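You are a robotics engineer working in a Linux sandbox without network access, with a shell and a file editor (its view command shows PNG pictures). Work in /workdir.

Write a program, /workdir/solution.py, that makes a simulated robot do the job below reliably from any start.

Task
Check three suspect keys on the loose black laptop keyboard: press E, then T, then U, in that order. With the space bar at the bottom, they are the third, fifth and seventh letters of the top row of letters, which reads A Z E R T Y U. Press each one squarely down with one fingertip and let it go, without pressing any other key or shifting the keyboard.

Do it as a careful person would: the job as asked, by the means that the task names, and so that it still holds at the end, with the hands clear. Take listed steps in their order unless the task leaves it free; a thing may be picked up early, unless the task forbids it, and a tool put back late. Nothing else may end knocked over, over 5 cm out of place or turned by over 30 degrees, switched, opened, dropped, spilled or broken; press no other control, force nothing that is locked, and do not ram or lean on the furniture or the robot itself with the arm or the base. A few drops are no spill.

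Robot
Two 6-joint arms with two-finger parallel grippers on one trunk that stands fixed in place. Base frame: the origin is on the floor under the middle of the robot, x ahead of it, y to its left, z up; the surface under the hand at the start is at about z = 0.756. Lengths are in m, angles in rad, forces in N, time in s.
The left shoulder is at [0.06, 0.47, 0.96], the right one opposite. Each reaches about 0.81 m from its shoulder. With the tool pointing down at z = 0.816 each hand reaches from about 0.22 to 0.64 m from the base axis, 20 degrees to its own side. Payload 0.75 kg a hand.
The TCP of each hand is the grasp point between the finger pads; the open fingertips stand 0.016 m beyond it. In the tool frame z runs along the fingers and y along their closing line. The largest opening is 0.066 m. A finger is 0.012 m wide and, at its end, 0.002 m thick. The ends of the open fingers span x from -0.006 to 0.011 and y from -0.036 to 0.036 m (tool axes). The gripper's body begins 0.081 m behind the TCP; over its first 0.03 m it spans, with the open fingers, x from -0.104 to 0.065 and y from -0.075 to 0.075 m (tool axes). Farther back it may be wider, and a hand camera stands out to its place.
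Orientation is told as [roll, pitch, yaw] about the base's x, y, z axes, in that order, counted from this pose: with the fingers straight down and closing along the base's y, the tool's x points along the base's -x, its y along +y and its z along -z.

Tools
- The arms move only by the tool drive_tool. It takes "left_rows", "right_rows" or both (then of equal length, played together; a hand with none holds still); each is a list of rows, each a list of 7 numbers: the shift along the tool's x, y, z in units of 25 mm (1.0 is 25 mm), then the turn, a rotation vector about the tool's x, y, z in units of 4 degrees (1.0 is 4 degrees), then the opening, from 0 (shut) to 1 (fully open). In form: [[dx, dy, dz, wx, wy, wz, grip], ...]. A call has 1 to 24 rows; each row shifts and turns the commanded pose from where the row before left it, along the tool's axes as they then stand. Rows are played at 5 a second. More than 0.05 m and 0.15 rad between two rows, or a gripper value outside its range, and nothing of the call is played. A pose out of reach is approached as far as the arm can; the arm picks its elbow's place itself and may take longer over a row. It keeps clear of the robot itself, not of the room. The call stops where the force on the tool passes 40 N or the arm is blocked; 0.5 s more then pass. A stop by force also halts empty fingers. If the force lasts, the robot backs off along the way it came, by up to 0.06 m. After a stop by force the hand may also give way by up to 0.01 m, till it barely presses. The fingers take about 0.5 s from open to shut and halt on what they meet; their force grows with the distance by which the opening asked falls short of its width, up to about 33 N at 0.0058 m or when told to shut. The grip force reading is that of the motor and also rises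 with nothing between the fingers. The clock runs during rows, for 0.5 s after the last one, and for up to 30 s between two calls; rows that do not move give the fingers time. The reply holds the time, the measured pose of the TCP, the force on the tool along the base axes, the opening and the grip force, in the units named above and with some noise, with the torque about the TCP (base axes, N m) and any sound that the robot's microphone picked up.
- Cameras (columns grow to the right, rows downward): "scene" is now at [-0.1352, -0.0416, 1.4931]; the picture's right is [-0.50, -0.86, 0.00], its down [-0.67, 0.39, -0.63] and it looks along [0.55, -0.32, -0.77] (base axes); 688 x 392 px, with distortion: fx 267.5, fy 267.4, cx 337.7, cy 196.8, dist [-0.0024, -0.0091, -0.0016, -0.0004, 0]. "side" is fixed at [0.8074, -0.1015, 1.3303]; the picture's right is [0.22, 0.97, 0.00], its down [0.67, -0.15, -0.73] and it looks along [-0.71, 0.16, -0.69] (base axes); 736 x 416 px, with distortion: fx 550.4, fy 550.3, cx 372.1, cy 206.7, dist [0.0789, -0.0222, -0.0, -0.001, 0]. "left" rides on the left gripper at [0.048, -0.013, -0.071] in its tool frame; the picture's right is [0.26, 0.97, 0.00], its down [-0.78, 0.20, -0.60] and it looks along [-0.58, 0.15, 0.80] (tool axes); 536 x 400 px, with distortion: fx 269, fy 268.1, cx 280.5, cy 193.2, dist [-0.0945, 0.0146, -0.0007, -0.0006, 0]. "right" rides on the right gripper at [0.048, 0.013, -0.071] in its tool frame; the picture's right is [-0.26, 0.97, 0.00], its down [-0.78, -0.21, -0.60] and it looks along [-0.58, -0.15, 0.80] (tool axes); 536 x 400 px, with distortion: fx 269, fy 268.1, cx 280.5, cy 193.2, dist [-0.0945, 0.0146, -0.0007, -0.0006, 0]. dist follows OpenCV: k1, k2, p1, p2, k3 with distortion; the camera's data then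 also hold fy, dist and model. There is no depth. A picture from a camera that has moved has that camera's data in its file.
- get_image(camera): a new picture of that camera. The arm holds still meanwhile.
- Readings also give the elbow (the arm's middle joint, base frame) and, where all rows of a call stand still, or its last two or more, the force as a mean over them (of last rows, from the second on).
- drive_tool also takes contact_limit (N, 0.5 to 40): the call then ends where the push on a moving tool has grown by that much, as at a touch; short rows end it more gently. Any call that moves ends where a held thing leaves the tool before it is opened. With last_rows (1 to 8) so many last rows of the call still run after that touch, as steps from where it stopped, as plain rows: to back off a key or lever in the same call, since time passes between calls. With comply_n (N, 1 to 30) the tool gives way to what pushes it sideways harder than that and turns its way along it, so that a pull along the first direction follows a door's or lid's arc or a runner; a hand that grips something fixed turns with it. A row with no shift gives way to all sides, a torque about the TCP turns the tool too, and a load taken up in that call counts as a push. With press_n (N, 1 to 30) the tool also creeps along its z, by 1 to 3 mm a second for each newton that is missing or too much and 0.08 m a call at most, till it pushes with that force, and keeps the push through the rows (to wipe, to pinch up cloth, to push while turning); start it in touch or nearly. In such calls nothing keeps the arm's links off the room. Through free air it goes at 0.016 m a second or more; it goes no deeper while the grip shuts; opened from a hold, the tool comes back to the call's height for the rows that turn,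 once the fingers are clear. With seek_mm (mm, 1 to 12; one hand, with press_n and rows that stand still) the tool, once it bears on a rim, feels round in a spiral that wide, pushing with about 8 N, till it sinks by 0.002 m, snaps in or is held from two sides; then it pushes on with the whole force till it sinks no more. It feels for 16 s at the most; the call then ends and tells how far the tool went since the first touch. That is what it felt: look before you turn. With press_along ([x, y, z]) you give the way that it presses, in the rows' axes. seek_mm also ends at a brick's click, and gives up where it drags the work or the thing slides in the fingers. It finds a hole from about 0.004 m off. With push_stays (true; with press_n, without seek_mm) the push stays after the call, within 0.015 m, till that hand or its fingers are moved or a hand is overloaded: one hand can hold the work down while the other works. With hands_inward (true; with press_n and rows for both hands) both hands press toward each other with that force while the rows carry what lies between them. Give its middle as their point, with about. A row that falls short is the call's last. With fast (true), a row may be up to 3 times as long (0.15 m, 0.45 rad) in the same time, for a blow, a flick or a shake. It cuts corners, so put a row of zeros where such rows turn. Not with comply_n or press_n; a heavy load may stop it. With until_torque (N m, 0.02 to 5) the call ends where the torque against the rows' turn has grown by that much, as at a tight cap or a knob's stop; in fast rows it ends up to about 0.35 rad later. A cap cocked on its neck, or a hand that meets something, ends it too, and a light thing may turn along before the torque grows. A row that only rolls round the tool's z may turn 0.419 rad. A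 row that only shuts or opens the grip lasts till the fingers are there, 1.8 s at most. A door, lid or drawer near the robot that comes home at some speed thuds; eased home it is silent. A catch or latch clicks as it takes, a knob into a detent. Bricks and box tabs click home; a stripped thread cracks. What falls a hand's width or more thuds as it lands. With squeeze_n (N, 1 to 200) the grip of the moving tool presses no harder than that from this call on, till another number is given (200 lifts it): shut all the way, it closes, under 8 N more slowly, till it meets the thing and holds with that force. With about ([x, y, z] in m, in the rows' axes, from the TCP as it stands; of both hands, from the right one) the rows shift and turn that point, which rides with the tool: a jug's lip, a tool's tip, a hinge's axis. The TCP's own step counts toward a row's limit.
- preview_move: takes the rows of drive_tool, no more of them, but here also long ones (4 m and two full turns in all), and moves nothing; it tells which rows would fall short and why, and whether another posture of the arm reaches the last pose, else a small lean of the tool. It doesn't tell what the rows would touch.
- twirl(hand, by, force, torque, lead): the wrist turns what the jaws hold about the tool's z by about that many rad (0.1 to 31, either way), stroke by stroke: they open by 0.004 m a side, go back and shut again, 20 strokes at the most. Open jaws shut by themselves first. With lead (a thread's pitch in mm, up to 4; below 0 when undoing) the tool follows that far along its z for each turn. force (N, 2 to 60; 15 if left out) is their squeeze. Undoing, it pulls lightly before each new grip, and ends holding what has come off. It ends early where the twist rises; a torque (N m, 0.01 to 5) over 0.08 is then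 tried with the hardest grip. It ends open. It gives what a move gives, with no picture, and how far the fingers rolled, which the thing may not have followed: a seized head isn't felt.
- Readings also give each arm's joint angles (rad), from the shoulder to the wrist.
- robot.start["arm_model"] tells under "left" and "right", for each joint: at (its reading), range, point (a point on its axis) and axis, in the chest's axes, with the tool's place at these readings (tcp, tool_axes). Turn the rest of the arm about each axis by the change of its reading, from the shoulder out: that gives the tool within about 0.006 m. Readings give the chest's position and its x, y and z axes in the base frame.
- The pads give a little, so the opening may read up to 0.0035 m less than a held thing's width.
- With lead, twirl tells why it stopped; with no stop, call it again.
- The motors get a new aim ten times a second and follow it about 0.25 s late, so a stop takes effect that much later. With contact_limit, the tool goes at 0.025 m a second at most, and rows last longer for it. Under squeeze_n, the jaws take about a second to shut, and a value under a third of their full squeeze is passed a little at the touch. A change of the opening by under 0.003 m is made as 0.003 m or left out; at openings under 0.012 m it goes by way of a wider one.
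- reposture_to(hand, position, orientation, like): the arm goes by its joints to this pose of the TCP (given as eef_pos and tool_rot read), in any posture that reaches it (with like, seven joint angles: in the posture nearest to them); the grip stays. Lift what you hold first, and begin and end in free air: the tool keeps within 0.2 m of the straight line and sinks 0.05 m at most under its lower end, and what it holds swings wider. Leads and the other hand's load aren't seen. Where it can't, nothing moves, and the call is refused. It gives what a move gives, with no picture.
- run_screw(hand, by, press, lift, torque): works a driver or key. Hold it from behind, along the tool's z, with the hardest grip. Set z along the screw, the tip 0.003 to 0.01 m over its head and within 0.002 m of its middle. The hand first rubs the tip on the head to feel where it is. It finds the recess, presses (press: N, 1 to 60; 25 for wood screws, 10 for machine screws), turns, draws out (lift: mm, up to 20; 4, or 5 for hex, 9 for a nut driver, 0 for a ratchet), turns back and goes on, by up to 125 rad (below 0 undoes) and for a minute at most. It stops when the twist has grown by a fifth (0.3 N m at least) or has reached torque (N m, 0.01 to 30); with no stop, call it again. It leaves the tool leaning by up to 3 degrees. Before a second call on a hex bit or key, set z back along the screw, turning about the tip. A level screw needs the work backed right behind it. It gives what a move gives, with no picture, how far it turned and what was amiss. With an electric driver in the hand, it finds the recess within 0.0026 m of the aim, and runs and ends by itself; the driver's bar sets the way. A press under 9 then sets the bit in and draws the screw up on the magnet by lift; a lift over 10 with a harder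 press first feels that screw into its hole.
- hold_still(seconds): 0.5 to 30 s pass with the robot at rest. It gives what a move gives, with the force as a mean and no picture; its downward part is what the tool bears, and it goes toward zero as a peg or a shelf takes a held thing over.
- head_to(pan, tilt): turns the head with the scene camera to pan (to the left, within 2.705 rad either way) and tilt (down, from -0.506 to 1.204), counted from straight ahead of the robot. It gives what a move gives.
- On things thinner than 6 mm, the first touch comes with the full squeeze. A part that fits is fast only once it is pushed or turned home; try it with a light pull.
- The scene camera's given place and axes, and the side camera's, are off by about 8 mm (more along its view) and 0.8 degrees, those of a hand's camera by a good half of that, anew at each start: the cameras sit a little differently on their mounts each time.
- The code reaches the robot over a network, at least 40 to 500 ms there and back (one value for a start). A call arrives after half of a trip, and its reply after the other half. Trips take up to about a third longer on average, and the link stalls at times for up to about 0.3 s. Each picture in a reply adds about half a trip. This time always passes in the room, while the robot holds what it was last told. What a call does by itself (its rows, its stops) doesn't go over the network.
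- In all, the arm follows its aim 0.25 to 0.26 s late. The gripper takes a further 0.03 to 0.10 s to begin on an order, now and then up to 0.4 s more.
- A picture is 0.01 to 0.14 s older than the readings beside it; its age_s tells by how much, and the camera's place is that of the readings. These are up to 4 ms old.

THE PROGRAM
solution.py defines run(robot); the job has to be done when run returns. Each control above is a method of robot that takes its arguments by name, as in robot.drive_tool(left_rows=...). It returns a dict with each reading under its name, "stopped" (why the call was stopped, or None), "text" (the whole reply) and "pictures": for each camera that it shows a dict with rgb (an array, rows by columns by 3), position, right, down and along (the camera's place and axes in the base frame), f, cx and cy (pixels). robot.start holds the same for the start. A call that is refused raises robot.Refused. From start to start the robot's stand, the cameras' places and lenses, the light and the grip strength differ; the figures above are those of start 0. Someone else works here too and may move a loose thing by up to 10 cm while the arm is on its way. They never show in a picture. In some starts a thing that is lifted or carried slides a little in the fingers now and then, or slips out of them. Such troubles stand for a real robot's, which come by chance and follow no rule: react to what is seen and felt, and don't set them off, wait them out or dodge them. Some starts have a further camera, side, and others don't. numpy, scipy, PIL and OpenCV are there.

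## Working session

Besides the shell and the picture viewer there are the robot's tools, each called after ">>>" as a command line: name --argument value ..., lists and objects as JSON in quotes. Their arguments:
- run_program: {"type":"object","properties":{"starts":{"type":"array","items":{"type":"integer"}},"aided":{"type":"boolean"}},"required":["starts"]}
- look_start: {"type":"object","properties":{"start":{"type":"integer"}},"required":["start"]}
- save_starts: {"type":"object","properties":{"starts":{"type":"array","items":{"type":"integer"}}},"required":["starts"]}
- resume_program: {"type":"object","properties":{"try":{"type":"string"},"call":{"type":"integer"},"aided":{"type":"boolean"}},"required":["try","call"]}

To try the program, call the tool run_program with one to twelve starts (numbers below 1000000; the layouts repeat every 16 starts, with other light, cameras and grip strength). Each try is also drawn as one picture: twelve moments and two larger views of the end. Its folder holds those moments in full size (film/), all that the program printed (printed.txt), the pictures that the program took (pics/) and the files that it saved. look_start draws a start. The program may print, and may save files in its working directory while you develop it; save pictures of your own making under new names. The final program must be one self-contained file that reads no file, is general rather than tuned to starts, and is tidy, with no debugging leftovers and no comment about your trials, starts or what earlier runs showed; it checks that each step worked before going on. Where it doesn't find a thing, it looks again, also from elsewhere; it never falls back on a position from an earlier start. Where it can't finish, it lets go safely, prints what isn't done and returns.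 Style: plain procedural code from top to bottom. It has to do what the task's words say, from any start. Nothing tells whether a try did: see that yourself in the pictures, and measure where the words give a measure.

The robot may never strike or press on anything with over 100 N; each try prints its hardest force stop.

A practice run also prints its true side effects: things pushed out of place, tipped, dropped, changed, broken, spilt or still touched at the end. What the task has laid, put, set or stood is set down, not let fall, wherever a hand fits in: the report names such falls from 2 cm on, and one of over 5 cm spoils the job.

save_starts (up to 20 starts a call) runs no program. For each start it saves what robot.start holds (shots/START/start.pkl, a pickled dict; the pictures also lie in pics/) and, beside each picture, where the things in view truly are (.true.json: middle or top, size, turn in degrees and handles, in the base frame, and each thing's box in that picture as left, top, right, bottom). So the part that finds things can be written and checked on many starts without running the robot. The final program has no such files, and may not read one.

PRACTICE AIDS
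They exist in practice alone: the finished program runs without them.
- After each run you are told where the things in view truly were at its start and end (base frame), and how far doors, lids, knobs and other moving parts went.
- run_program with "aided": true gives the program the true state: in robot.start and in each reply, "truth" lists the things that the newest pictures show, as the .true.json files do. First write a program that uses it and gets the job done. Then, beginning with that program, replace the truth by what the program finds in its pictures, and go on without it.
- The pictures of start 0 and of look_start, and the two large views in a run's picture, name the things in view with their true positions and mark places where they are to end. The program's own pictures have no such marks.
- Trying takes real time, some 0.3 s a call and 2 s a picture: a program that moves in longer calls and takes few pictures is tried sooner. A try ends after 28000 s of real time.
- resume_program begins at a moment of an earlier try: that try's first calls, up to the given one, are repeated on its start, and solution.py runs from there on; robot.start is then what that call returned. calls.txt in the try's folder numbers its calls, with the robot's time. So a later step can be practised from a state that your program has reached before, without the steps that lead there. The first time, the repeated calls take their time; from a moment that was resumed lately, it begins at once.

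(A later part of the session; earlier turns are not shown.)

>>> run_program --starts '[196,197,198,199,200,201,202,203]'

```text
start 196: the program ran to its end; ended at 71 s after 65 calls; force stops 0; side effects: none; picture: runs/014_start196/film.png
truly, at the start (base frame, m): e key middle [0.468, 0.098, 0.764], slid to -0.0 (shut 0.0, open 0.002); t key middle [0.47, 0.061, 0.764], slid to -0.0 (shut 0.0, open 0.002); u key middle [0.471, 0.024, 0.764], slid to -0.0 (shut 0.0, open 0.002); bottom row eleventh key middle [0.421, -0.099, 0.764], slid to -0.0 (shut 0.0, open 0.002); bottom row tenth key middle [0.42, -0.081, 0.764], slid to -0.0 (shut 0.0, open 0.002); bottom row twelfth key middle [0.422, -0.127, 0.764], slid to -0.0 (shut 0.0, open 0.002); bottom row ninth key middle [0.419, -0.062, 0.764], slid to -0.0 (shut 0.0, open 0.002); bottom row thirteenth key middle [0.423, -0.155, 0.764], slid to -0.0 (shut 0.0, open 0.002); bottom row eighth key middle [0.418, -0.044, 0.764], slid to -0.0 (shut 0.0, open 0.002); bottom row first key middle [0.408, 0.158, 0.764], slid to -0.0 (shut 0.0, open 0.002); lower row fourteenth key middle [0.44, -0.117, 0.764], slid to -0.0 (shut 0.0, open 0.002); lower row thirteenth key middle [0.439, -0.082, 0.764], slid to -0.0 (shut 0.0, open 0.002); lower row fifteenth key middle [0.441, -0.135, 0.764], slid to -0.0 (shut 0.0, open 0.002); bottom row seventh key middle [0.417, -0.025, 0.764], slid to -0.0 (shut 0.0, open 0.002); lower row twelfth key middle [0.437, -0.047, 0.764], slid to -0.0 (shut 0.0, open 0.002); lower row first key middle [0.427, 0.159, 0.764], slid to -0.0 (shut 0.0, open 0.002)
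truly, at the end (base frame, m): e key middle [0.468, 0.098, 0.764], slid to -0.0 (shut 0.0, open 0.002); t key middle [0.47, 0.061, 0.764], slid to -0.0 (shut 0.0, open 0.002); u key middle [0.472, 0.024, 0.764], slid to -0.0 (shut 0.0, open 0.002); lower row seventeenth key middle [0.434, -0.173, 0.764], slid to -0.0 (shut 0.0, open 0.002); bottom row thirteenth key middle [0.423, -0.155, 0.764], slid to -0.0 (shut 0.0, open 0.002); bottom row first key middle [0.408, 0.158, 0.764], slid to -0.0 (shut 0.0, open 0.002); lower row sixteenth key middle [0.442, -0.154, 0.764], slid to -0.0 (shut 0.0, open 0.002); lower row first key middle [0.427, 0.159, 0.764], slid to -0.0 (shut 0.0, open 0.002); upper row eighteenth key middle [0.471, -0.171, 0.764], slid to -0.0 (shut 0.0, open 0.002); bottom row second key middle [0.409, 0.138, 0.764], slid to -0.0 (shut 0.0, open 0.002); bottom row twelfth key middle [0.422, -0.127, 0.764], slid to -0.0 (shut 0.0, open 0.002); home row sixteenth key middle [0.461, -0.153, 0.764], slid to -0.0 (shut 0.0, open 0.002); lower row fifteenth key middle [0.441, -0.135, 0.764], slid to -0.0 (shut 0.0, open 0.002); home row first key middle [0.446, 0.155, 0.764], slid to -0.0 (shut 0.0, open 0.002); lower row second key middle [0.428, 0.138, 0.764], slid to -0.0 (shut 0.0, open 0.002); upper row first key middle [0.465, 0.158, 0.764], slid to -0.0 (shut 0.0, open 0.002)
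truly, parts that move: e key slides from 0 (shut) to 2 (open) mm: -0 at the start, -0 to 1.6 on the way, -0 at the end; t key slides from 0 (shut) to 2 (open) mm: -0 at the start, -0 to 1.6 on the way, -0 at the end; u key slides from 0 (shut) to 2 (open) mm: -0 at the start, -0 to 1.6 on the way, -0 at the end; bottom row eleventh key slides from 0 (shut) to 2 (open) mm: -0 at the start, -0 to -0 on the way, -0 at the end; bottom row tenth key slides from 0 (shut) to 2 (open) mm: -0 at the start, -0 to -0 on the way, -0 at the end; bottom row twelfth key slides from 0 (shut) to 2 (open) mm: -0 at the start, -0 to -0 on the way, -0 at the end; bottom row ninth key slides from 0 (shut) to 2 (open) mm: -0 at the start, -0 to -0 on the way, -0 at the end; bottom row thirteenth key slides from 0 (shut) to 2 (open) mm: -0 at the start, -0 to -0 on the way, -0 at the end
E pressed and let go
T pressed and let go
U pressed and let go

start 197: the program ran to its end; ended at 76 s after 69 calls; force stops 0; side effects: none; picture: runs/014_start197/film.png
truly, at the start (base frame, m): e key middle [0.509, 0.668, 0.767], slid to -0.0 (shut 0.0, open 0.002); t key middle [0.538, 0.644, 0.767], slid to -0.0 (shut 0.0, open 0.002); u key middle [0.566, 0.621, 0.767], slid to -0.0 (shut 0.0, open 0.002); bottom row third key middle [0.454, 0.64, 0.767], slid to -0.0 (shut 0.0, open 0.002); bottom row second key middle [0.44, 0.652, 0.767], slid to -0.0 (shut 0.0, open 0.002); bottom row fourth key middle [0.469, 0.628, 0.767], slid to -0.0 (shut 0.0, open 0.002); bottom row first key middle [0.424, 0.665, 0.767], slid to -0.0 (shut 0.0, open 0.002); space key middle [0.51, 0.594, 0.767], slid to -0.0 (shut 0.0, open 0.002); w key middle [0.467, 0.654, 0.767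], slid to -0.0 (shut 0.0, open 0.002); lower row second key middle [0.453, 0.666, 0.767], slid to -0.0 (shut 0.0, open 0.002); x key middle [0.481, 0.642, 0.767], slid to -0.0 (shut 0.0, open 0.002); lower row first key middle [0.437, 0.679, 0.767], slid to -0.0 (shut 0.0, open 0.002); c key middle [0.496, 0.63, 0.767], slid to -0.0 (shut 0.0, open 0.002); v key middle [0.51, 0.618, 0.767], slid to -0.0 (shut 0.0, open 0.002); b key middle [0.524, 0.606, 0.767], slid to -0.0 (shut 0.0, open 0.002); bottom row sixth key middle [0.551, 0.559, 0.767], slid to -0.0 (shut 0.0, open 0.002)
truly, at the end (base frame, m): e key middle [0.509, 0.668, 0.767], slid to -0.0 (shut 0.0, open 0.002); t key middle [0.537, 0.644, 0.767], slid to -0.0 (shut 0.0, open 0.002); u key middle [0.566, 0.621, 0.767], slid to -0.0 (shut 0.0, open 0.002); space key middle [0.51, 0.594, 0.767], slid to -0.0 (shut 0.0, open 0.002); bottom row sixth key middle [0.551, 0.559, 0.767], slid to -0.0 (shut 0.0, open 0.002); bottom row fourth key middle [0.468, 0.628, 0.767], slid to -0.0 (shut 0.0, open 0.002); bottom row seventh key middle [0.566, 0.547, 0.767], slid to -0.0 (shut 0.0, open 0.002); bottom row third key middle [0.454, 0.64, 0.767], slid to -0.0 (shut 0.0, open 0.002); bottom row eighth key middle [0.58, 0.536, 0.767], slid to -0.0 (shut 0.0, open 0.002); bottom row second key middle [0.44, 0.651, 0.767], slid to -0.0 (shut 0.0, open 0.002); bottom row ninth key middle [0.594, 0.524, 0.767], slid to -0.0 (shut 0.0, open 0.002); b key middle [0.524, 0.606, 0.767], slid to -0.0 (shut 0.0, open 0.002); n key middle [0.538, 0.595, 0.767], slid to -0.0 (shut 0.0, open 0.002); v key middle [0.51, 0.618, 0.767], slid to -0.0 (shut 0.0, open 0.002); bottom row first key middle [0.424, 0.664,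 0.767], slid to -0.0 (shut 0.0, open 0.002); lower row ninth key middle [0.553, 0.583, 0.767], slid to -0.0 (shut 0.0, open 0.002)
truly, parts that move: e key slides from 0 (shut) to 2 (open) mm: -0 at the start, -0 to 1.6 on the way, -0 at the end; t key slides from 0 (shut) to 2 (open) mm: -0 at the start, -0 to 1.6 on the way, -0 at the end; u key slides from 0 (shut) to 2 (open) mm: -0 at the start, -0 to 1.6 on the way, -0 at the end; bottom row third key slides from 0 (shut) to 2 (open) mm: -0 at the start, -0 to -0 on the way, -0 at the end; bottom row second key slides from 0 (shut) to 2 (open) mm: -0 at the start, -0 to -0 on the way, -0 at the end; bottom row fourth key slides from 0 (shut) to 2 (open) mm: -0 at the start, -0 to -0 on the way, -0 at the end; bottom row first key slides from 0 (shut) to 2 (open) mm: -0 at the start, -0 to -0 on the way, -0 at the end; space key slides from 0 (shut) to 2 (open) mm: -0 at the start, -0 to -0 on the way, -0 at the end
E pressed and let go
T pressed and let go
U pressed and let go

start 198: the program ran to its end; ended at 89 s after 73 calls; force stops 0; side effects: none; picture: runs/014_start198/film.png
truly, at the start (base frame, m): e key middle [0.426, 0.036, 0.756], slid to -0.0 (shut 0.0, open 0.002); t key middle [0.428, -0.001, 0.756], slid to -0.0 (shut 0.0, open 0.002); u key middle [0.431, -0.038, 0.756], slid to -0.0 (shut 0.0, open 0.002); lower row thirteenth key middle [0.4, -0.145, 0.756], slid to -0.0 (shut 0.0, open 0.002); bottom row ninth key middle [0.379, -0.125, 0.756], slid to -0.0 (shut 0.0, open 0.002); lower row twelfth key middle [0.397, -0.11, 0.756], slid to -0.0 (shut 0.0, open 0.002); home row thirteenth key middle [0.418, -0.136, 0.756], slid to -0.0 (shut 0.0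, open 0.002); bottom row tenth key middle [0.381, -0.143, 0.756], slid to -0.0 (shut 0.0, open 0.002); home row twelfth key middle [0.417, -0.118, 0.756], slid to -0.0 (shut 0.0, open 0.002); bottom row eighth key middle [0.378, -0.106, 0.756], slid to -0.0 (shut 0.0, open 0.002); m key middle [0.416, -0.099, 0.756], slid to -0.0 (shut 0.0, open 0.002); bottom row eleventh key middle [0.382, -0.162, 0.756], slid to -0.0 (shut 0.0, open 0.002); lower row eleventh key middle [0.396, -0.091, 0.756], slid to -0.0 (shut 0.0, open 0.002); upper row thirteenth key middle [0.437, -0.131, 0.756], slid to -0.0 (shut 0.0, open 0.002); enter key middle [0.429, -0.157, 0.756], slid to -0.0 (shut 0.0, open 0.002); upper row twelfth key middle [0.435, -0.112, 0.756], slid to -0.0 (shut 0.0, open 0.002)
truly, at the end (base frame, m): e key middle [0.426, 0.036, 0.756], slid to -0.0 (shut 0.0, open 0.002); t key middle [0.428, -0.001, 0.756], slid to -0.0 (shut 0.0, open 0.002); u key middle [0.431, -0.038, 0.756], slid to -0.0 (shut 0.0, open 0.002); lower row seventeenth key middle [0.396, -0.235, 0.756], slid to -0.0 (shut 0.0, open 0.002); bottom row thirteenth key middle [0.385, -0.218, 0.756], slid to -0.0 (shut 0.0, open 0.002); lower row sixteenth key middle [0.404, -0.216, 0.756], slid to -0.0 (shut 0.0, open 0.002); bottom row twelfth key middle [0.384, -0.19, 0.756], slid to -0.0 (shut 0.0, open 0.002); upper row eighteenth key middle [0.434, -0.233, 0.756], slid to -0.0 (shut 0.0, open 0.002); lower row fifteenth key middle [0.403, -0.198, 0.756], slid to -0.0 (shut 0.0, open 0.002); home row sixteenth key middle [0.423, -0.215, 0.756], slid to -0.0 (shut 0.0, open 0.002); home row fifteenth key middle [0.422, -0.197, 0.756], slid to -0.0 (shut 0.0, open 0.002); lower row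 fourteenth key middle [0.402, -0.179, 0.756], slid to -0.0 (shut 0.0, open 0.002); upper row seventeenth key middle [0.442, -0.214, 0.756], slid to -0.0 (shut 0.0, open 0.002); bottom row eleventh key middle [0.382, -0.162, 0.756], slid to -0.0 (shut 0.0, open 0.002); number row eighteenth key middle [0.462, -0.231, 0.756], slid to -0.0 (shut 0.0, open 0.002); home row fourteenth key middle [0.421, -0.178, 0.756], slid to -0.0 (shut 0.0, open 0.002)
truly, parts that move: e key slides from 0 (shut) to 2 (open) mm: -0 at the start, -0 to 1.6 on the way, -0 at the end; t key slides from 0 (shut) to 2 (open) mm: -0 at the start, -0 to 1.6 on the way, -0 at the end; u key slides from 0 (shut) to 2 (open) mm: -0 at the start, -0 to 1.4 on the way, -0 at the end; lower row thirteenth key slides from 0 (shut) to 2 (open) mm: -0 at the start, -0 to -0 on the way, -0 at the end; bottom row ninth key slides from 0 (shut) to 2 (open) mm: -0 at the start, -0 to -0 on the way, -0 at the end; lower row twelfth key slides from 0 (shut) to 2 (open) mm: -0 at the start, -0 to -0 on the way, -0 at the end; home row thirteenth key slides from 0 (shut) to 2 (open) mm: -0 at the start, -0 to -0 on the way, -0 at the end; bottom row tenth key slides from 0 (shut) to 2 (open) mm: -0 at the start, -0 to -0 on the way, -0 at the end
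E pressed and let go
T pressed and let go
U pressed and let go

start 199: the program ran to its end; ended at 86 s after 81 calls; force stops 0; side effects: none; picture: runs/014_start199/film.png
truly, at the start (base frame, m): e key middle [0.425, 0.108, 0.759], slid to -0.0 (shut 0.0, open 0.002); t key middle [0.427, 0.071, 0.759], slid to -0.0 (shut 0.0, open 0.002); u key middle [0.428, 0.034, 0.759], slid to -0.0 (shut 0.0, open 0.002); bottom row first key middle [0.366, 0.168, 0.759], slid to -0.0 (shut 0.0, open 0.002); lower row first key middle [0.384, 0.169, 0.759], slid to -0.0 (shut 0.0, open 0.002); home row first key middle [0.404, 0.165, 0.759], slid to -0.0 (shut 0.0, open 0.002); bottom row second key middle [0.366, 0.148, 0.759], slid to -0.0 (shut 0.0, open 0.002); lower row second key middle [0.385, 0.148, 0.759], slid to -0.0 (shut 0.0, open 0.002); bottom row twelfth key middle [0.378, -0.117, 0.759], slid to -0.0 (shut 0.0, open 0.002); upper row first key middle [0.422, 0.168, 0.759], slid to -0.0 (shut 0.0, open 0.002); bottom row eleventh key middle [0.377, -0.089, 0.759], slid to -0.0 (shut 0.0, open 0.002); bottom row thirteenth key middle [0.379, -0.145, 0.759], slid to -0.0 (shut 0.0, open 0.002); bottom row third key middle [0.367, 0.129, 0.759], slid to -0.0 (shut 0.0, open 0.002); q key middle [0.405, 0.139, 0.759], slid to -0.0 (shut 0.0, open 0.002); bottom row tenth key middle [0.376, -0.071, 0.759], slid to -0.0 (shut 0.0, open 0.002); lower row fourteenth key middle [0.397, -0.107, 0.759], slid to -0.0 (shut 0.0, open 0.002)
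truly, at the end (base frame, m): e key middle [0.425, 0.108, 0.759], slid to -0.0 (shut 0.0, open 0.002); t key middle [0.426, 0.071, 0.759], slid to -0.0 (shut 0.0, open 0.002); u key middle [0.428, 0.034, 0.759], slid to -0.0 (shut 0.0, open 0.002); bottom row first key middle [0.365, 0.168, 0.759], slid to -0.0 (shut 0.0, open 0.002); lower row first key middle [0.384, 0.169, 0.759], slid to -0.0 (shut 0.0, open 0.002); lower row seventeenth key middle [0.39, -0.163, 0.759], slid to -0.0 (shut 0.0, open 0.002); bottom row second key middle [0.366, 0.148, 0.759], slid to -0.0 (shut 0.0, open 0.002); home row first key middle [0.403, 0.165, 0.759], slid to -0.0 (shut 0.0, open 0.002); bottom row thirteenth key middle [0.379, -0.145, 0.759], slid to -0.0 (shut 0.0, open 0.002); lower row second key middle [0.385, 0.148, 0.759], slid to -0.0 (shut 0.0, open 0.002); upper row first key middle [0.422, 0.168, 0.759], slid to -0.0 (shut 0.0, open 0.002); lower row sixteenth key middle [0.398, -0.144, 0.759], slid to -0.0 (shut 0.0, open 0.002); upper row eighteenth key middle [0.427, -0.161, 0.759], slid to -0.0 (shut 0.0, open 0.002); number row first key middle [0.441, 0.174, 0.759], slid to -0.0 (shut 0.0, open 0.002); bottom row third key middle [0.367, 0.129, 0.759], slid to -0.0 (shut 0.0, open 0.002); home row sixteenth key middle [0.417, -0.143, 0.759], slid to -0.0 (shut 0.0, open 0.002)
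truly, parts that move: e key slides from 0 (shut) to 2 (open) mm: -0 at the start, -0 to 1.6 on the way, -0 at the end; t key slides from 0 (shut) to 2 (open) mm: -0 at the start, -0 to 1.6 on the way, -0 at the end; u key slides from 0 (shut) to 2 (open) mm: -0 at the start, -0 to 1.6 on the way, -0 at the end; bottom row first key slides from 0 (shut) to 2 (open) mm: -0 at the start, -0 to -0 on the way, -0 at the end; lower row first key slides from 0 (shut) to 2 (open) mm: -0 at the start, -0 to -0 on the way, -0 at the end; home row first key slides from 0 (shut) to 2 (open) mm: -0 at the start, -0 to -0 on the way, -0 at the end; bottom row second key slides from 0 (shut) to 2 (open) mm: -0 at the start, -0 to -0 on the way, -0 at the end; lower row second key slides from 0 (shut) to 2 (open) mm: -0 at the start, -0 to -0 on the way, -0 at the end
E pressed and let go
T pressed and let go
U pressed and let go

start 200: the program ran to its end; ended at 78 s after 71 calls; force stops 0; side effects: none; picture: runs/014_start200/film.png
truly, at the start (base frame, m): e key middle [0.472, 0.009, 0.769], slid to -0.0 (shut 0.0, open 0.002); t key middle [0.467, -0.028, 0.769], slid to -0.0 (shut 0.0, open 0.002); u key middle [0.463, -0.065, 0.769], slid to -0.0 (shut 0.0, open 0.002); bottom row twelfth key middle [0.389, -0.206, 0.769], slid to -0.0 (shut 0.0, open 0.002); bottom row eleventh key middle [0.392, -0.178, 0.769], slid to -0.0 (shut 0.0, open 0.002); lower row fourteenth key middle [0.409, -0.199, 0.769], slid to -0.0 (shut 0.0, open 0.002); bottom row thirteenth key middle [0.386, -0.233, 0.769], slid to -0.0 (shut 0.0, open 0.002); lower row fifteenth key middle [0.407, -0.217, 0.769], slid to -0.0 (shut 0.0, open 0.002); bottom row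 tenth key middle [0.394, -0.159, 0.769], slid to -0.0 (shut 0.0, open 0.002); lower row thirteenth key middle [0.413, -0.164, 0.769], slid to -0.0 (shut 0.0, open 0.002); lower row sixteenth key middle [0.404, -0.235, 0.769], slid to -0.0 (shut 0.0, open 0.002); home row fourteenth key middle [0.428, -0.201, 0.769], slid to -0.0 (shut 0.0, open 0.002); home row fifteenth key middle [0.425, -0.219, 0.769], slid to -0.0 (shut 0.0, open 0.002); bottom row ninth key middle [0.397, -0.141, 0.769], slid to -0.0 (shut 0.0, open 0.002); lower row seventeenth key middle [0.393, -0.253, 0.769], slid to -0.0 (shut 0.0, open 0.002); home row sixteenth key middle [0.423, -0.238, 0.769], slid to -0.0 (shut 0.0, open 0.002)
truly, at the end (base frame, m): e key middle [0.472, 0.009, 0.769], slid to -0.0 (shut 0.0, open 0.002); t key middle [0.467, -0.028, 0.769], slid to -0.0 (shut 0.0, open 0.002); u key middle [0.463, -0.065, 0.769], slid to -0.0 (shut 0.0, open 0.002); lower row seventeenth key middle [0.393, -0.252, 0.769], slid to -0.0 (shut 0.0, open 0.002); bottom row thirteenth key middle [0.386, -0.233, 0.769], slid to -0.0 (shut 0.0, open 0.002); lower row sixteenth key middle [0.405, -0.235, 0.769], slid to -0.0 (shut 0.0, open 0.002); upper row eighteenth key middle [0.431, -0.257, 0.769], slid to -0.0 (shut 0.0, open 0.002); bottom row twelfth key middle [0.389, -0.205, 0.769], slid to -0.0 (shut 0.0, open 0.002); home row sixteenth key middle [0.423, -0.237, 0.769], slid to -0.0 (shut 0.0, open 0.002); lower row fifteenth key middle [0.407, -0.217, 0.769], slid to -0.0 (shut 0.0, open 0.002); home row fifteenth key middle [0.426, -0.219, 0.769], slid to -0.0 (shut 0.0, open 0.002); upper row seventeenth key middle [0.442, -0.24, 0.769], slid to -0.0 (shut 0.0, open 0.002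); lower row fourteenth key middle [0.409, -0.198, 0.769], slid to -0.0 (shut 0.0, open 0.002); bottom row eleventh key middle [0.392, -0.178, 0.769], slid to -0.0 (shut 0.0, open 0.002); upper row sixteenth key middle [0.444, -0.221, 0.769], slid to -0.0 (shut 0.0, open 0.002); home row fourteenth key middle [0.428, -0.201, 0.769], slid to -0.0 (shut 0.0, open 0.002)
truly, parts that move: e key slides from 0 (shut) to 2 (open) mm: -0 at the start, -0 to 1.6 on the way, -0 at the end; t key slides from 0 (shut) to 2 (open) mm: -0 at the start, -0 to 1.6 on the way, -0 at the end; u key slides from 0 (shut) to 2 (open) mm: -0 at the start, -0 to 1.6 on the way, -0 at the end; bottom row twelfth key slides from 0 (shut) to 2 (open) mm: -0 at the start, -0 to -0 on the way, -0 at the end; bottom row eleventh key slides from 0 (shut) to 2 (open) mm: -0 at the start, -0 to -0 on the way, -0 at the end; lower row fourteenth key slides from 0 (shut) to 2 (open) mm: -0 at the start, -0 to -0 on the way, -0 at the end; bottom row thirteenth key slides from 0 (shut) to 2 (open) mm: -0 at the start, -0 to -0 on the way, -0 at the end; lower row fifteenth key slides from 0 (shut) to 2 (open) mm: -0 at the start, -0 to -0 on the way, -0 at the end
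E pressed and let go
T pressed and let go
U pressed and let go

start 201: the program ran to its end; ended at 72 s after 67 calls; force stops 0; side effects: none; picture: runs/014_start201/film.png
truly, at the start (base frame, m): e key middle [0.469, 0.102, 0.759], slid to -0.0 (shut 0.0, open 0.002); t key middle [0.469, 0.065, 0.759], slid to -0.0 (shut 0.0, open 0.002); u key middle [0.47, 0.028, 0.759], slid to -0.0 (shut 0.0, open 0.002); number row first key middle [0.487, 0.167, 0.759], slid to -0.0 (shut 0.0, open 0.002); upper row first key middle [0.468, 0.162, 0.759], slid to -0.0 (shut 0.0, open 0.002); escape key middle [0.501, 0.168, 0.759], slid to -0.0 (shut 0.0, open 0.002); lower row first key middle [0.43, 0.164, 0.759], slid to -0.0 (shut 0.0, open 0.002); home row first key middle [0.449, 0.16, 0.759], slid to -0.0 (shut 0.0, open 0.002); bottom row first key middle [0.411, 0.164, 0.759], slid to -0.0 (shut 0.0, open 0.002); number row second key middle [0.487, 0.149, 0.759], slid to -0.0 (shut 0.0, open 0.002); function row second key middle [0.502, 0.149, 0.759], slid to -0.0 (shut 0.0, open 0.002); lower row second key middle [0.43, 0.143, 0.759], slid to -0.0 (shut 0.0, open 0.002); a key middle [0.468, 0.139, 0.759], slid to -0.0 (shut 0.0, open 0.002); bottom row tenth key middle [0.415, -0.075, 0.759], slid to -0.0 (shut 0.0, open 0.002); bottom row eleventh key middle [0.415, -0.093, 0.759], slid to -0.0 (shut 0.0, open 0.002); bottom row ninth key middle [0.415, -0.056, 0.759], slid to -0.0 (shut 0.0, open 0.002)
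truly, at the end (base frame, m): e key middle [0.468, 0.103, 0.759], slid to -0.0 (shut 0.0, open 0.002); t key middle [0.469, 0.065, 0.759], slid to -0.0 (shut 0.0, open 0.002); u key middle [0.469, 0.028, 0.759], slid to -0.0 (shut 0.0, open 0.002); lower row seventeenth key middle [0.425, -0.167, 0.759], slid to -0.0 (shut 0.0, open 0.002); bottom row first key middle [0.41, 0.165, 0.759], slid to -0.0 (shut 0.0, open 0.002); bottom row thirteenth key middle [0.416, -0.149, 0.759], slid to -0.0 (shut 0.0, open 0.002); lower row first key middle [0.429, 0.165, 0.759], slid to -0.0 (shut 0.0, open 0.002); lower row sixteenth key middle [0.435, -0.148, 0.759], slid to -0.0 (shut 0.0, open 0.002); bottom row second key middle [0.411, 0.144, 0.759], slid to -0.0 (shut 0.0, open 0.002); upper row eighteenth key middle [0.463, -0.167, 0.759], slid to -0.0 (shut 0.0, open 0.002); home row first key middle [0.448, 0.16, 0.759], slid to -0.0 (shut 0.0, open 0.002); home row sixteenth key middle [0.453, -0.148, 0.759], slid to -0.0 (shut 0.0, open 0.002); bottom row twelfth key middle [0.415, -0.121, 0.759], slid to -0.0 (shut 0.0, open 0.002); lower row second key middle [0.43, 0.144, 0.759], slid to -0.0 (shut 0.0, open 0.002); lower row fifteenth key middle [0.434, -0.13, 0.759], slid to -0.0 (shut 0.0, open 0.002); bottom row third key middle [0.411, 0.126, 0.759], slid to -0.0 (shut 0.0, open 0.002)
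truly, parts that move: e key slides from 0 (shut) to 2 (open) mm: -0 at the start, -0 to 1.6 on the way, -0 at the end; t key slides from 0 (shut) to 2 (open) mm: -0 at the start, -0 to 1.5 on the way, -0 at the end; u key slides from 0 (shut) to 2 (open) mm: -0 at the start, -0 to 1.6 on the way, -0 at the end; number row first key slides from 0 (shut) to 2 (open) mm: -0 at the start, -0 to -0 on the way, -0 at the end; upper row first key slides from 0 (shut) to 2 (open) mm: -0 at the start, -0 to -0 on the way, -0 at the end; escape key slides from 0 (shut) to 2 (open) mm: -0 at the start, -0 to -0 on the way, -0 at the end; lower row first key slides from 0 (shut) to 2 (open) mm: -0 at the start, -0 to -0 on the way, -0 at the end; home row first key slides from 0 (shut) to 2 (open) mm: -0 at the start, -0 to -0 on the way, -0 at the end
E pressed and let go
T pressed and let go
U pressed and let go

start 202: the program ran to its end; ended at 87 s after 83 calls; force stops 0; side effects: none; picture: runs/014_start202/film.png
truly, at the start (base frame, m): e key middle [0.468, 0.007, 0.757], slid to -0.0 (shut 0.0, open 0.002); t key middle [0.465, -0.03, 0.757], slid to -0.0 (shut 0.0, open 0.002); u key middle [0.462, -0.067, 0.757], slid to -0.0 (shut 0.0, open 0.002); bottom row tenth key middle [0.397, -0.164, 0.757], slid to -0.0 (shut 0.0, open 0.002); bottom row ninth key middle [0.399, -0.146, 0.757], slid to -0.0 (shut 0.0, open 0.002); bottom row eleventh key middle [0.396, -0.183, 0.757], slid to -0.0 (shut 0.0, open 0.002); lower row thirteenth key middle [0.416, -0.168, 0.757], slid to -0.0 (shut 0.0, open 0.002); bottom row eighth key middle [0.4, -0.127, 0.757], slid to -0.0 (shut 0.0, open 0.002); lower row twelfth key middle [0.419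, -0.134, 0.757], slid to -0.0 (shut 0.0, open 0.002); home row thirteenth key middle [0.435, -0.163, 0.757], slid to -0.0 (shut 0.0, open 0.002); bottom row seventh key middle [0.402, -0.109, 0.757], slid to -0.0 (shut 0.0, open 0.002); lower row fourteenth key middle [0.413, -0.203, 0.757], slid to -0.0 (shut 0.0, open 0.002); bottom row twelfth key middle [0.393, -0.211, 0.757], slid to -0.0 (shut 0.0, open 0.002); home row twelfth key middle [0.437, -0.144, 0.757], slid to -0.0 (shut 0.0, open 0.002); lower row eleventh key middle [0.42, -0.115, 0.757], slid to -0.0 (shut 0.0, open 0.002); m key middle [0.438, -0.126, 0.757], slid to -0.0 (shut 0.0, open 0.002)
truly, at the end (base frame, m): e key middle [0.468, 0.007, 0.757], slid to -0.0 (shut 0.0, open 0.002); t key middle [0.465, -0.03, 0.757], slid to -0.0 (shut 0.0, open 0.002); u key middle [0.462, -0.067, 0.757], slid to -0.0 (shut 0.0, open 0.002); lower row seventeenth key middle [0.399, -0.257, 0.757], slid to -0.0 (shut 0.0, open 0.002); bottom row thirteenth key middle [0.391, -0.238, 0.757], slid to -0.0 (shut 0.0, open 0.002); lower row sixteenth key middle [0.41, -0.24, 0.757], slid to -0.0 (shut 0.0, open 0.002); bottom row twelfth key middle [0.394, -0.21, 0.757], slid to -0.0 (shut 0.0, open 0.002); upper row eighteenth key middle [0.437, -0.26, 0.757], slid to -0.0 (shut 0.0, open 0.002); lower row fifteenth key middle [0.412, -0.221, 0.757], slid to -0.0 (shut 0.0, open 0.002); home row sixteenth key middle [0.429, -0.241, 0.757], slid to -0.0 (shut 0.0, open 0.002); home row fifteenth key middle [0.431, -0.223, 0.757], slid to -0.0 (shut 0.0, open 0.002); lower row fourteenth key middle [0.413, -0.203, 0.757], slid to -0.0 (shut 0.0, open 0.002); upper row seventeenth key middle [0.448, -0.243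, 0.757], slid to -0.0 (shut 0.0, open 0.002); bottom row eleventh key middle [0.396, -0.183, 0.757], slid to -0.0 (shut 0.0, open 0.002); number row eighteenth key middle [0.465, -0.263, 0.757], slid to -0.0 (shut 0.0, open 0.002); home row fourteenth key middle [0.432, -0.204, 0.757], slid to -0.0 (shut 0.0, open 0.002)
truly, parts that move: e key slides from 0 (shut) to 2 (open) mm: -0 at the start, -0 to 1.6 on the way, -0 at the end; t key slides from 0 (shut) to 2 (open) mm: -0 at the start, -0 to 1.6 on the way, -0 at the end; u key slides from 0 (shut) to 2 (open) mm: -0 at the start, -0 to 1.6 on the way, -0 at the end; bottom row tenth key slides from 0 (shut) to 2 (open) mm: -0 at the start, -0 to -0 on the way, -0 at the end; bottom row ninth key slides from 0 (shut) to 2 (open) mm: -0 at the start, -0 to -0 on the way, -0 at the end; bottom row eleventh key slides from 0 (shut) to 2 (open) mm: -0 at the start, -0 to -0 on the way, -0 at the end; lower row thirteenth key slides from 0 (shut) to 2 (open) mm: -0 at the start, -0 to -0 on the way, -0 at the end; bottom row eighth key slides from 0 (shut) to 2 (open) mm: -0 at the start, -0 to -0 on the way, -0 at the end
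E pressed and let go
T pressed and let go
U pressed and let go

start 203: the program ran to its end; ended at 86 s after 72 calls; force stops 0; side effects: none; picture: runs/014_start203/film.png
truly, at the start (base frame, m): e key middle [0.46, 0.047, 0.767], slid to -0.0 (shut 0.0, open 0.002); t key middle [0.461, 0.01, 0.767], slid to -0.0 (shut 0.0, open 0.002); u key middle [0.462, -0.027, 0.767], slid to -0.0 (shut 0.0, open 0.002); bottom row first key middle [0.401, 0.109, 0.767], slid to -0.0 (shut 0.0, open 0.002); lower row first key middle [0.42, 0.109, 0.767], slid to -0.0 (shut 0.0, open 0.002); bottom row second key middle [0.402, 0.088, 0.767], slid to -0.0 (shut 0.0, open 0.002); home row first key middle [0.439, 0.105, 0.767], slid to -0.0 (shut 0.0, open 0.002); lower row second key middle [0.421, 0.088, 0.767], slid to -0.0 (shut 0.0, open 0.002); upper row first key middle [0.458, 0.108, 0.767], slid to -0.0 (shut 0.0, open 0.002); bottom row third key middle [0.402, 0.07, 0.767], slid to -0.0 (shut 0.0, open 0.002); number row first key middle [0.477, 0.113, 0.767], slid to -0.0 (shut 0.0, open 0.002); q key middle [0.44, 0.079, 0.767], slid to -0.0 (shut 0.0, open 0.002); w key middle [0.421, 0.07, 0.767], slid to -0.0 (shut 0.0, open 0.002); a key middle [0.459, 0.085, 0.767], slid to -0.0 (shut 0.0, open 0.002); escape key middle [0.491, 0.113, 0.767], slid to -0.0 (shut 0.0, open 0.002); number row second key middle [0.477, 0.094, 0.767], slid to -0.0 (shut 0.0, open 0.002)
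truly, at the end (base frame, m): e key middle [0.46, 0.048, 0.767], slid to -0.0 (shut 0.0, open 0.002); t key middle [0.461, 0.011, 0.767], slid to -0.0 (shut 0.0, open 0.002); u key middle [0.462, -0.026, 0.767], slid to -0.0 (shut 0.0, open 0.002); lower row seventeenth key middle [0.421, -0.223, 0.767], slid to -0.0 (shut 0.0, open 0.002); bottom row thirteenth key middle [0.411, -0.204, 0.767], slid to -0.0 (shut 0.0, open 0.002); lower row sixteenth key middle [0.429, -0.204, 0.767], slid to -0.0 (shut 0.0, open 0.002); bottom row twelfth key middle [0.41, -0.177, 0.767], slid to -0.0 (shut 0.0, open 0.002); upper row eighteenth key middle [0.458, -0.221, 0.767], slid to -0.0 (shut 0.0, open 0.002); lower row fifteenth key middle [0.429, -0.185, 0.767], slid to -0.0 (shut 0.0, open 0.002); home row sixteenth key middle [0.448, -0.203, 0.767], slid to -0.0 (shut 0.0, open 0.002); home row fifteenth key middle [0.448, -0.185, 0.767], slid to -0.0 (shut 0.0, open 0.002); lower row fourteenth key middle [0.428, -0.167, 0.767], slid to -0.0 (shut 0.0, open 0.002); upper row seventeenth key middle [0.467, -0.203, 0.767], slid to -0.0 (shut 0.0, open 0.002); bottom row eleventh key middle [0.409, -0.149, 0.767], slid to -0.0 (shut 0.0, open 0.002); number row eighteenth key middle [0.487, -0.221, 0.767], slid to -0.0 (shut 0.0, open 0.002); home row fourteenth key middle [0.447, -0.166, 0.767], slid to -0.0 (shut 0.0, open 0.002)
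truly, parts that move: e key slides from 0 (shut) to 2 (open) mm: -0 at the start, -0 to 1.6 on the way, -0 at the end; t key slides from 0 (shut) to 2 (open) mm: -0 at the start, -0 to 1.6 on the way, -0 at the end; u key slides from 0 (shut) to 2 (open) mm: -0 at the start, -0 to 1.6 on the way, -0 at the end; bottom row first key slides from 0 (shut) to 2 (open) mm: -0 at the start, -0 to -0 on the way, -0 at the end; lower row first key slides from 0 (shut) to 2 (open) mm: -0 at the start, -0 to -0 on the way, -0 at the end; bottom row second key slides from 0 (shut) to 2 (open) mm: -0 at the start, -0 to -0 on the way, -0 at the end; home row first key slides from 0 (shut) to 2 (open) mm: -0 at the start, -0 to -0 on the way, -0 at the end; lower row second key slides from 0 (shut) to 2 (open) mm: -0 at the start, -0 to -0 on the way, -0 at the end
E pressed and let go
T pressed and let go
U pressed and let go
```

```bash
cd /workdir; md5sum solution.py
```

```text
7701eb9549e4005187ba132fbad42dbc  solution.py
```

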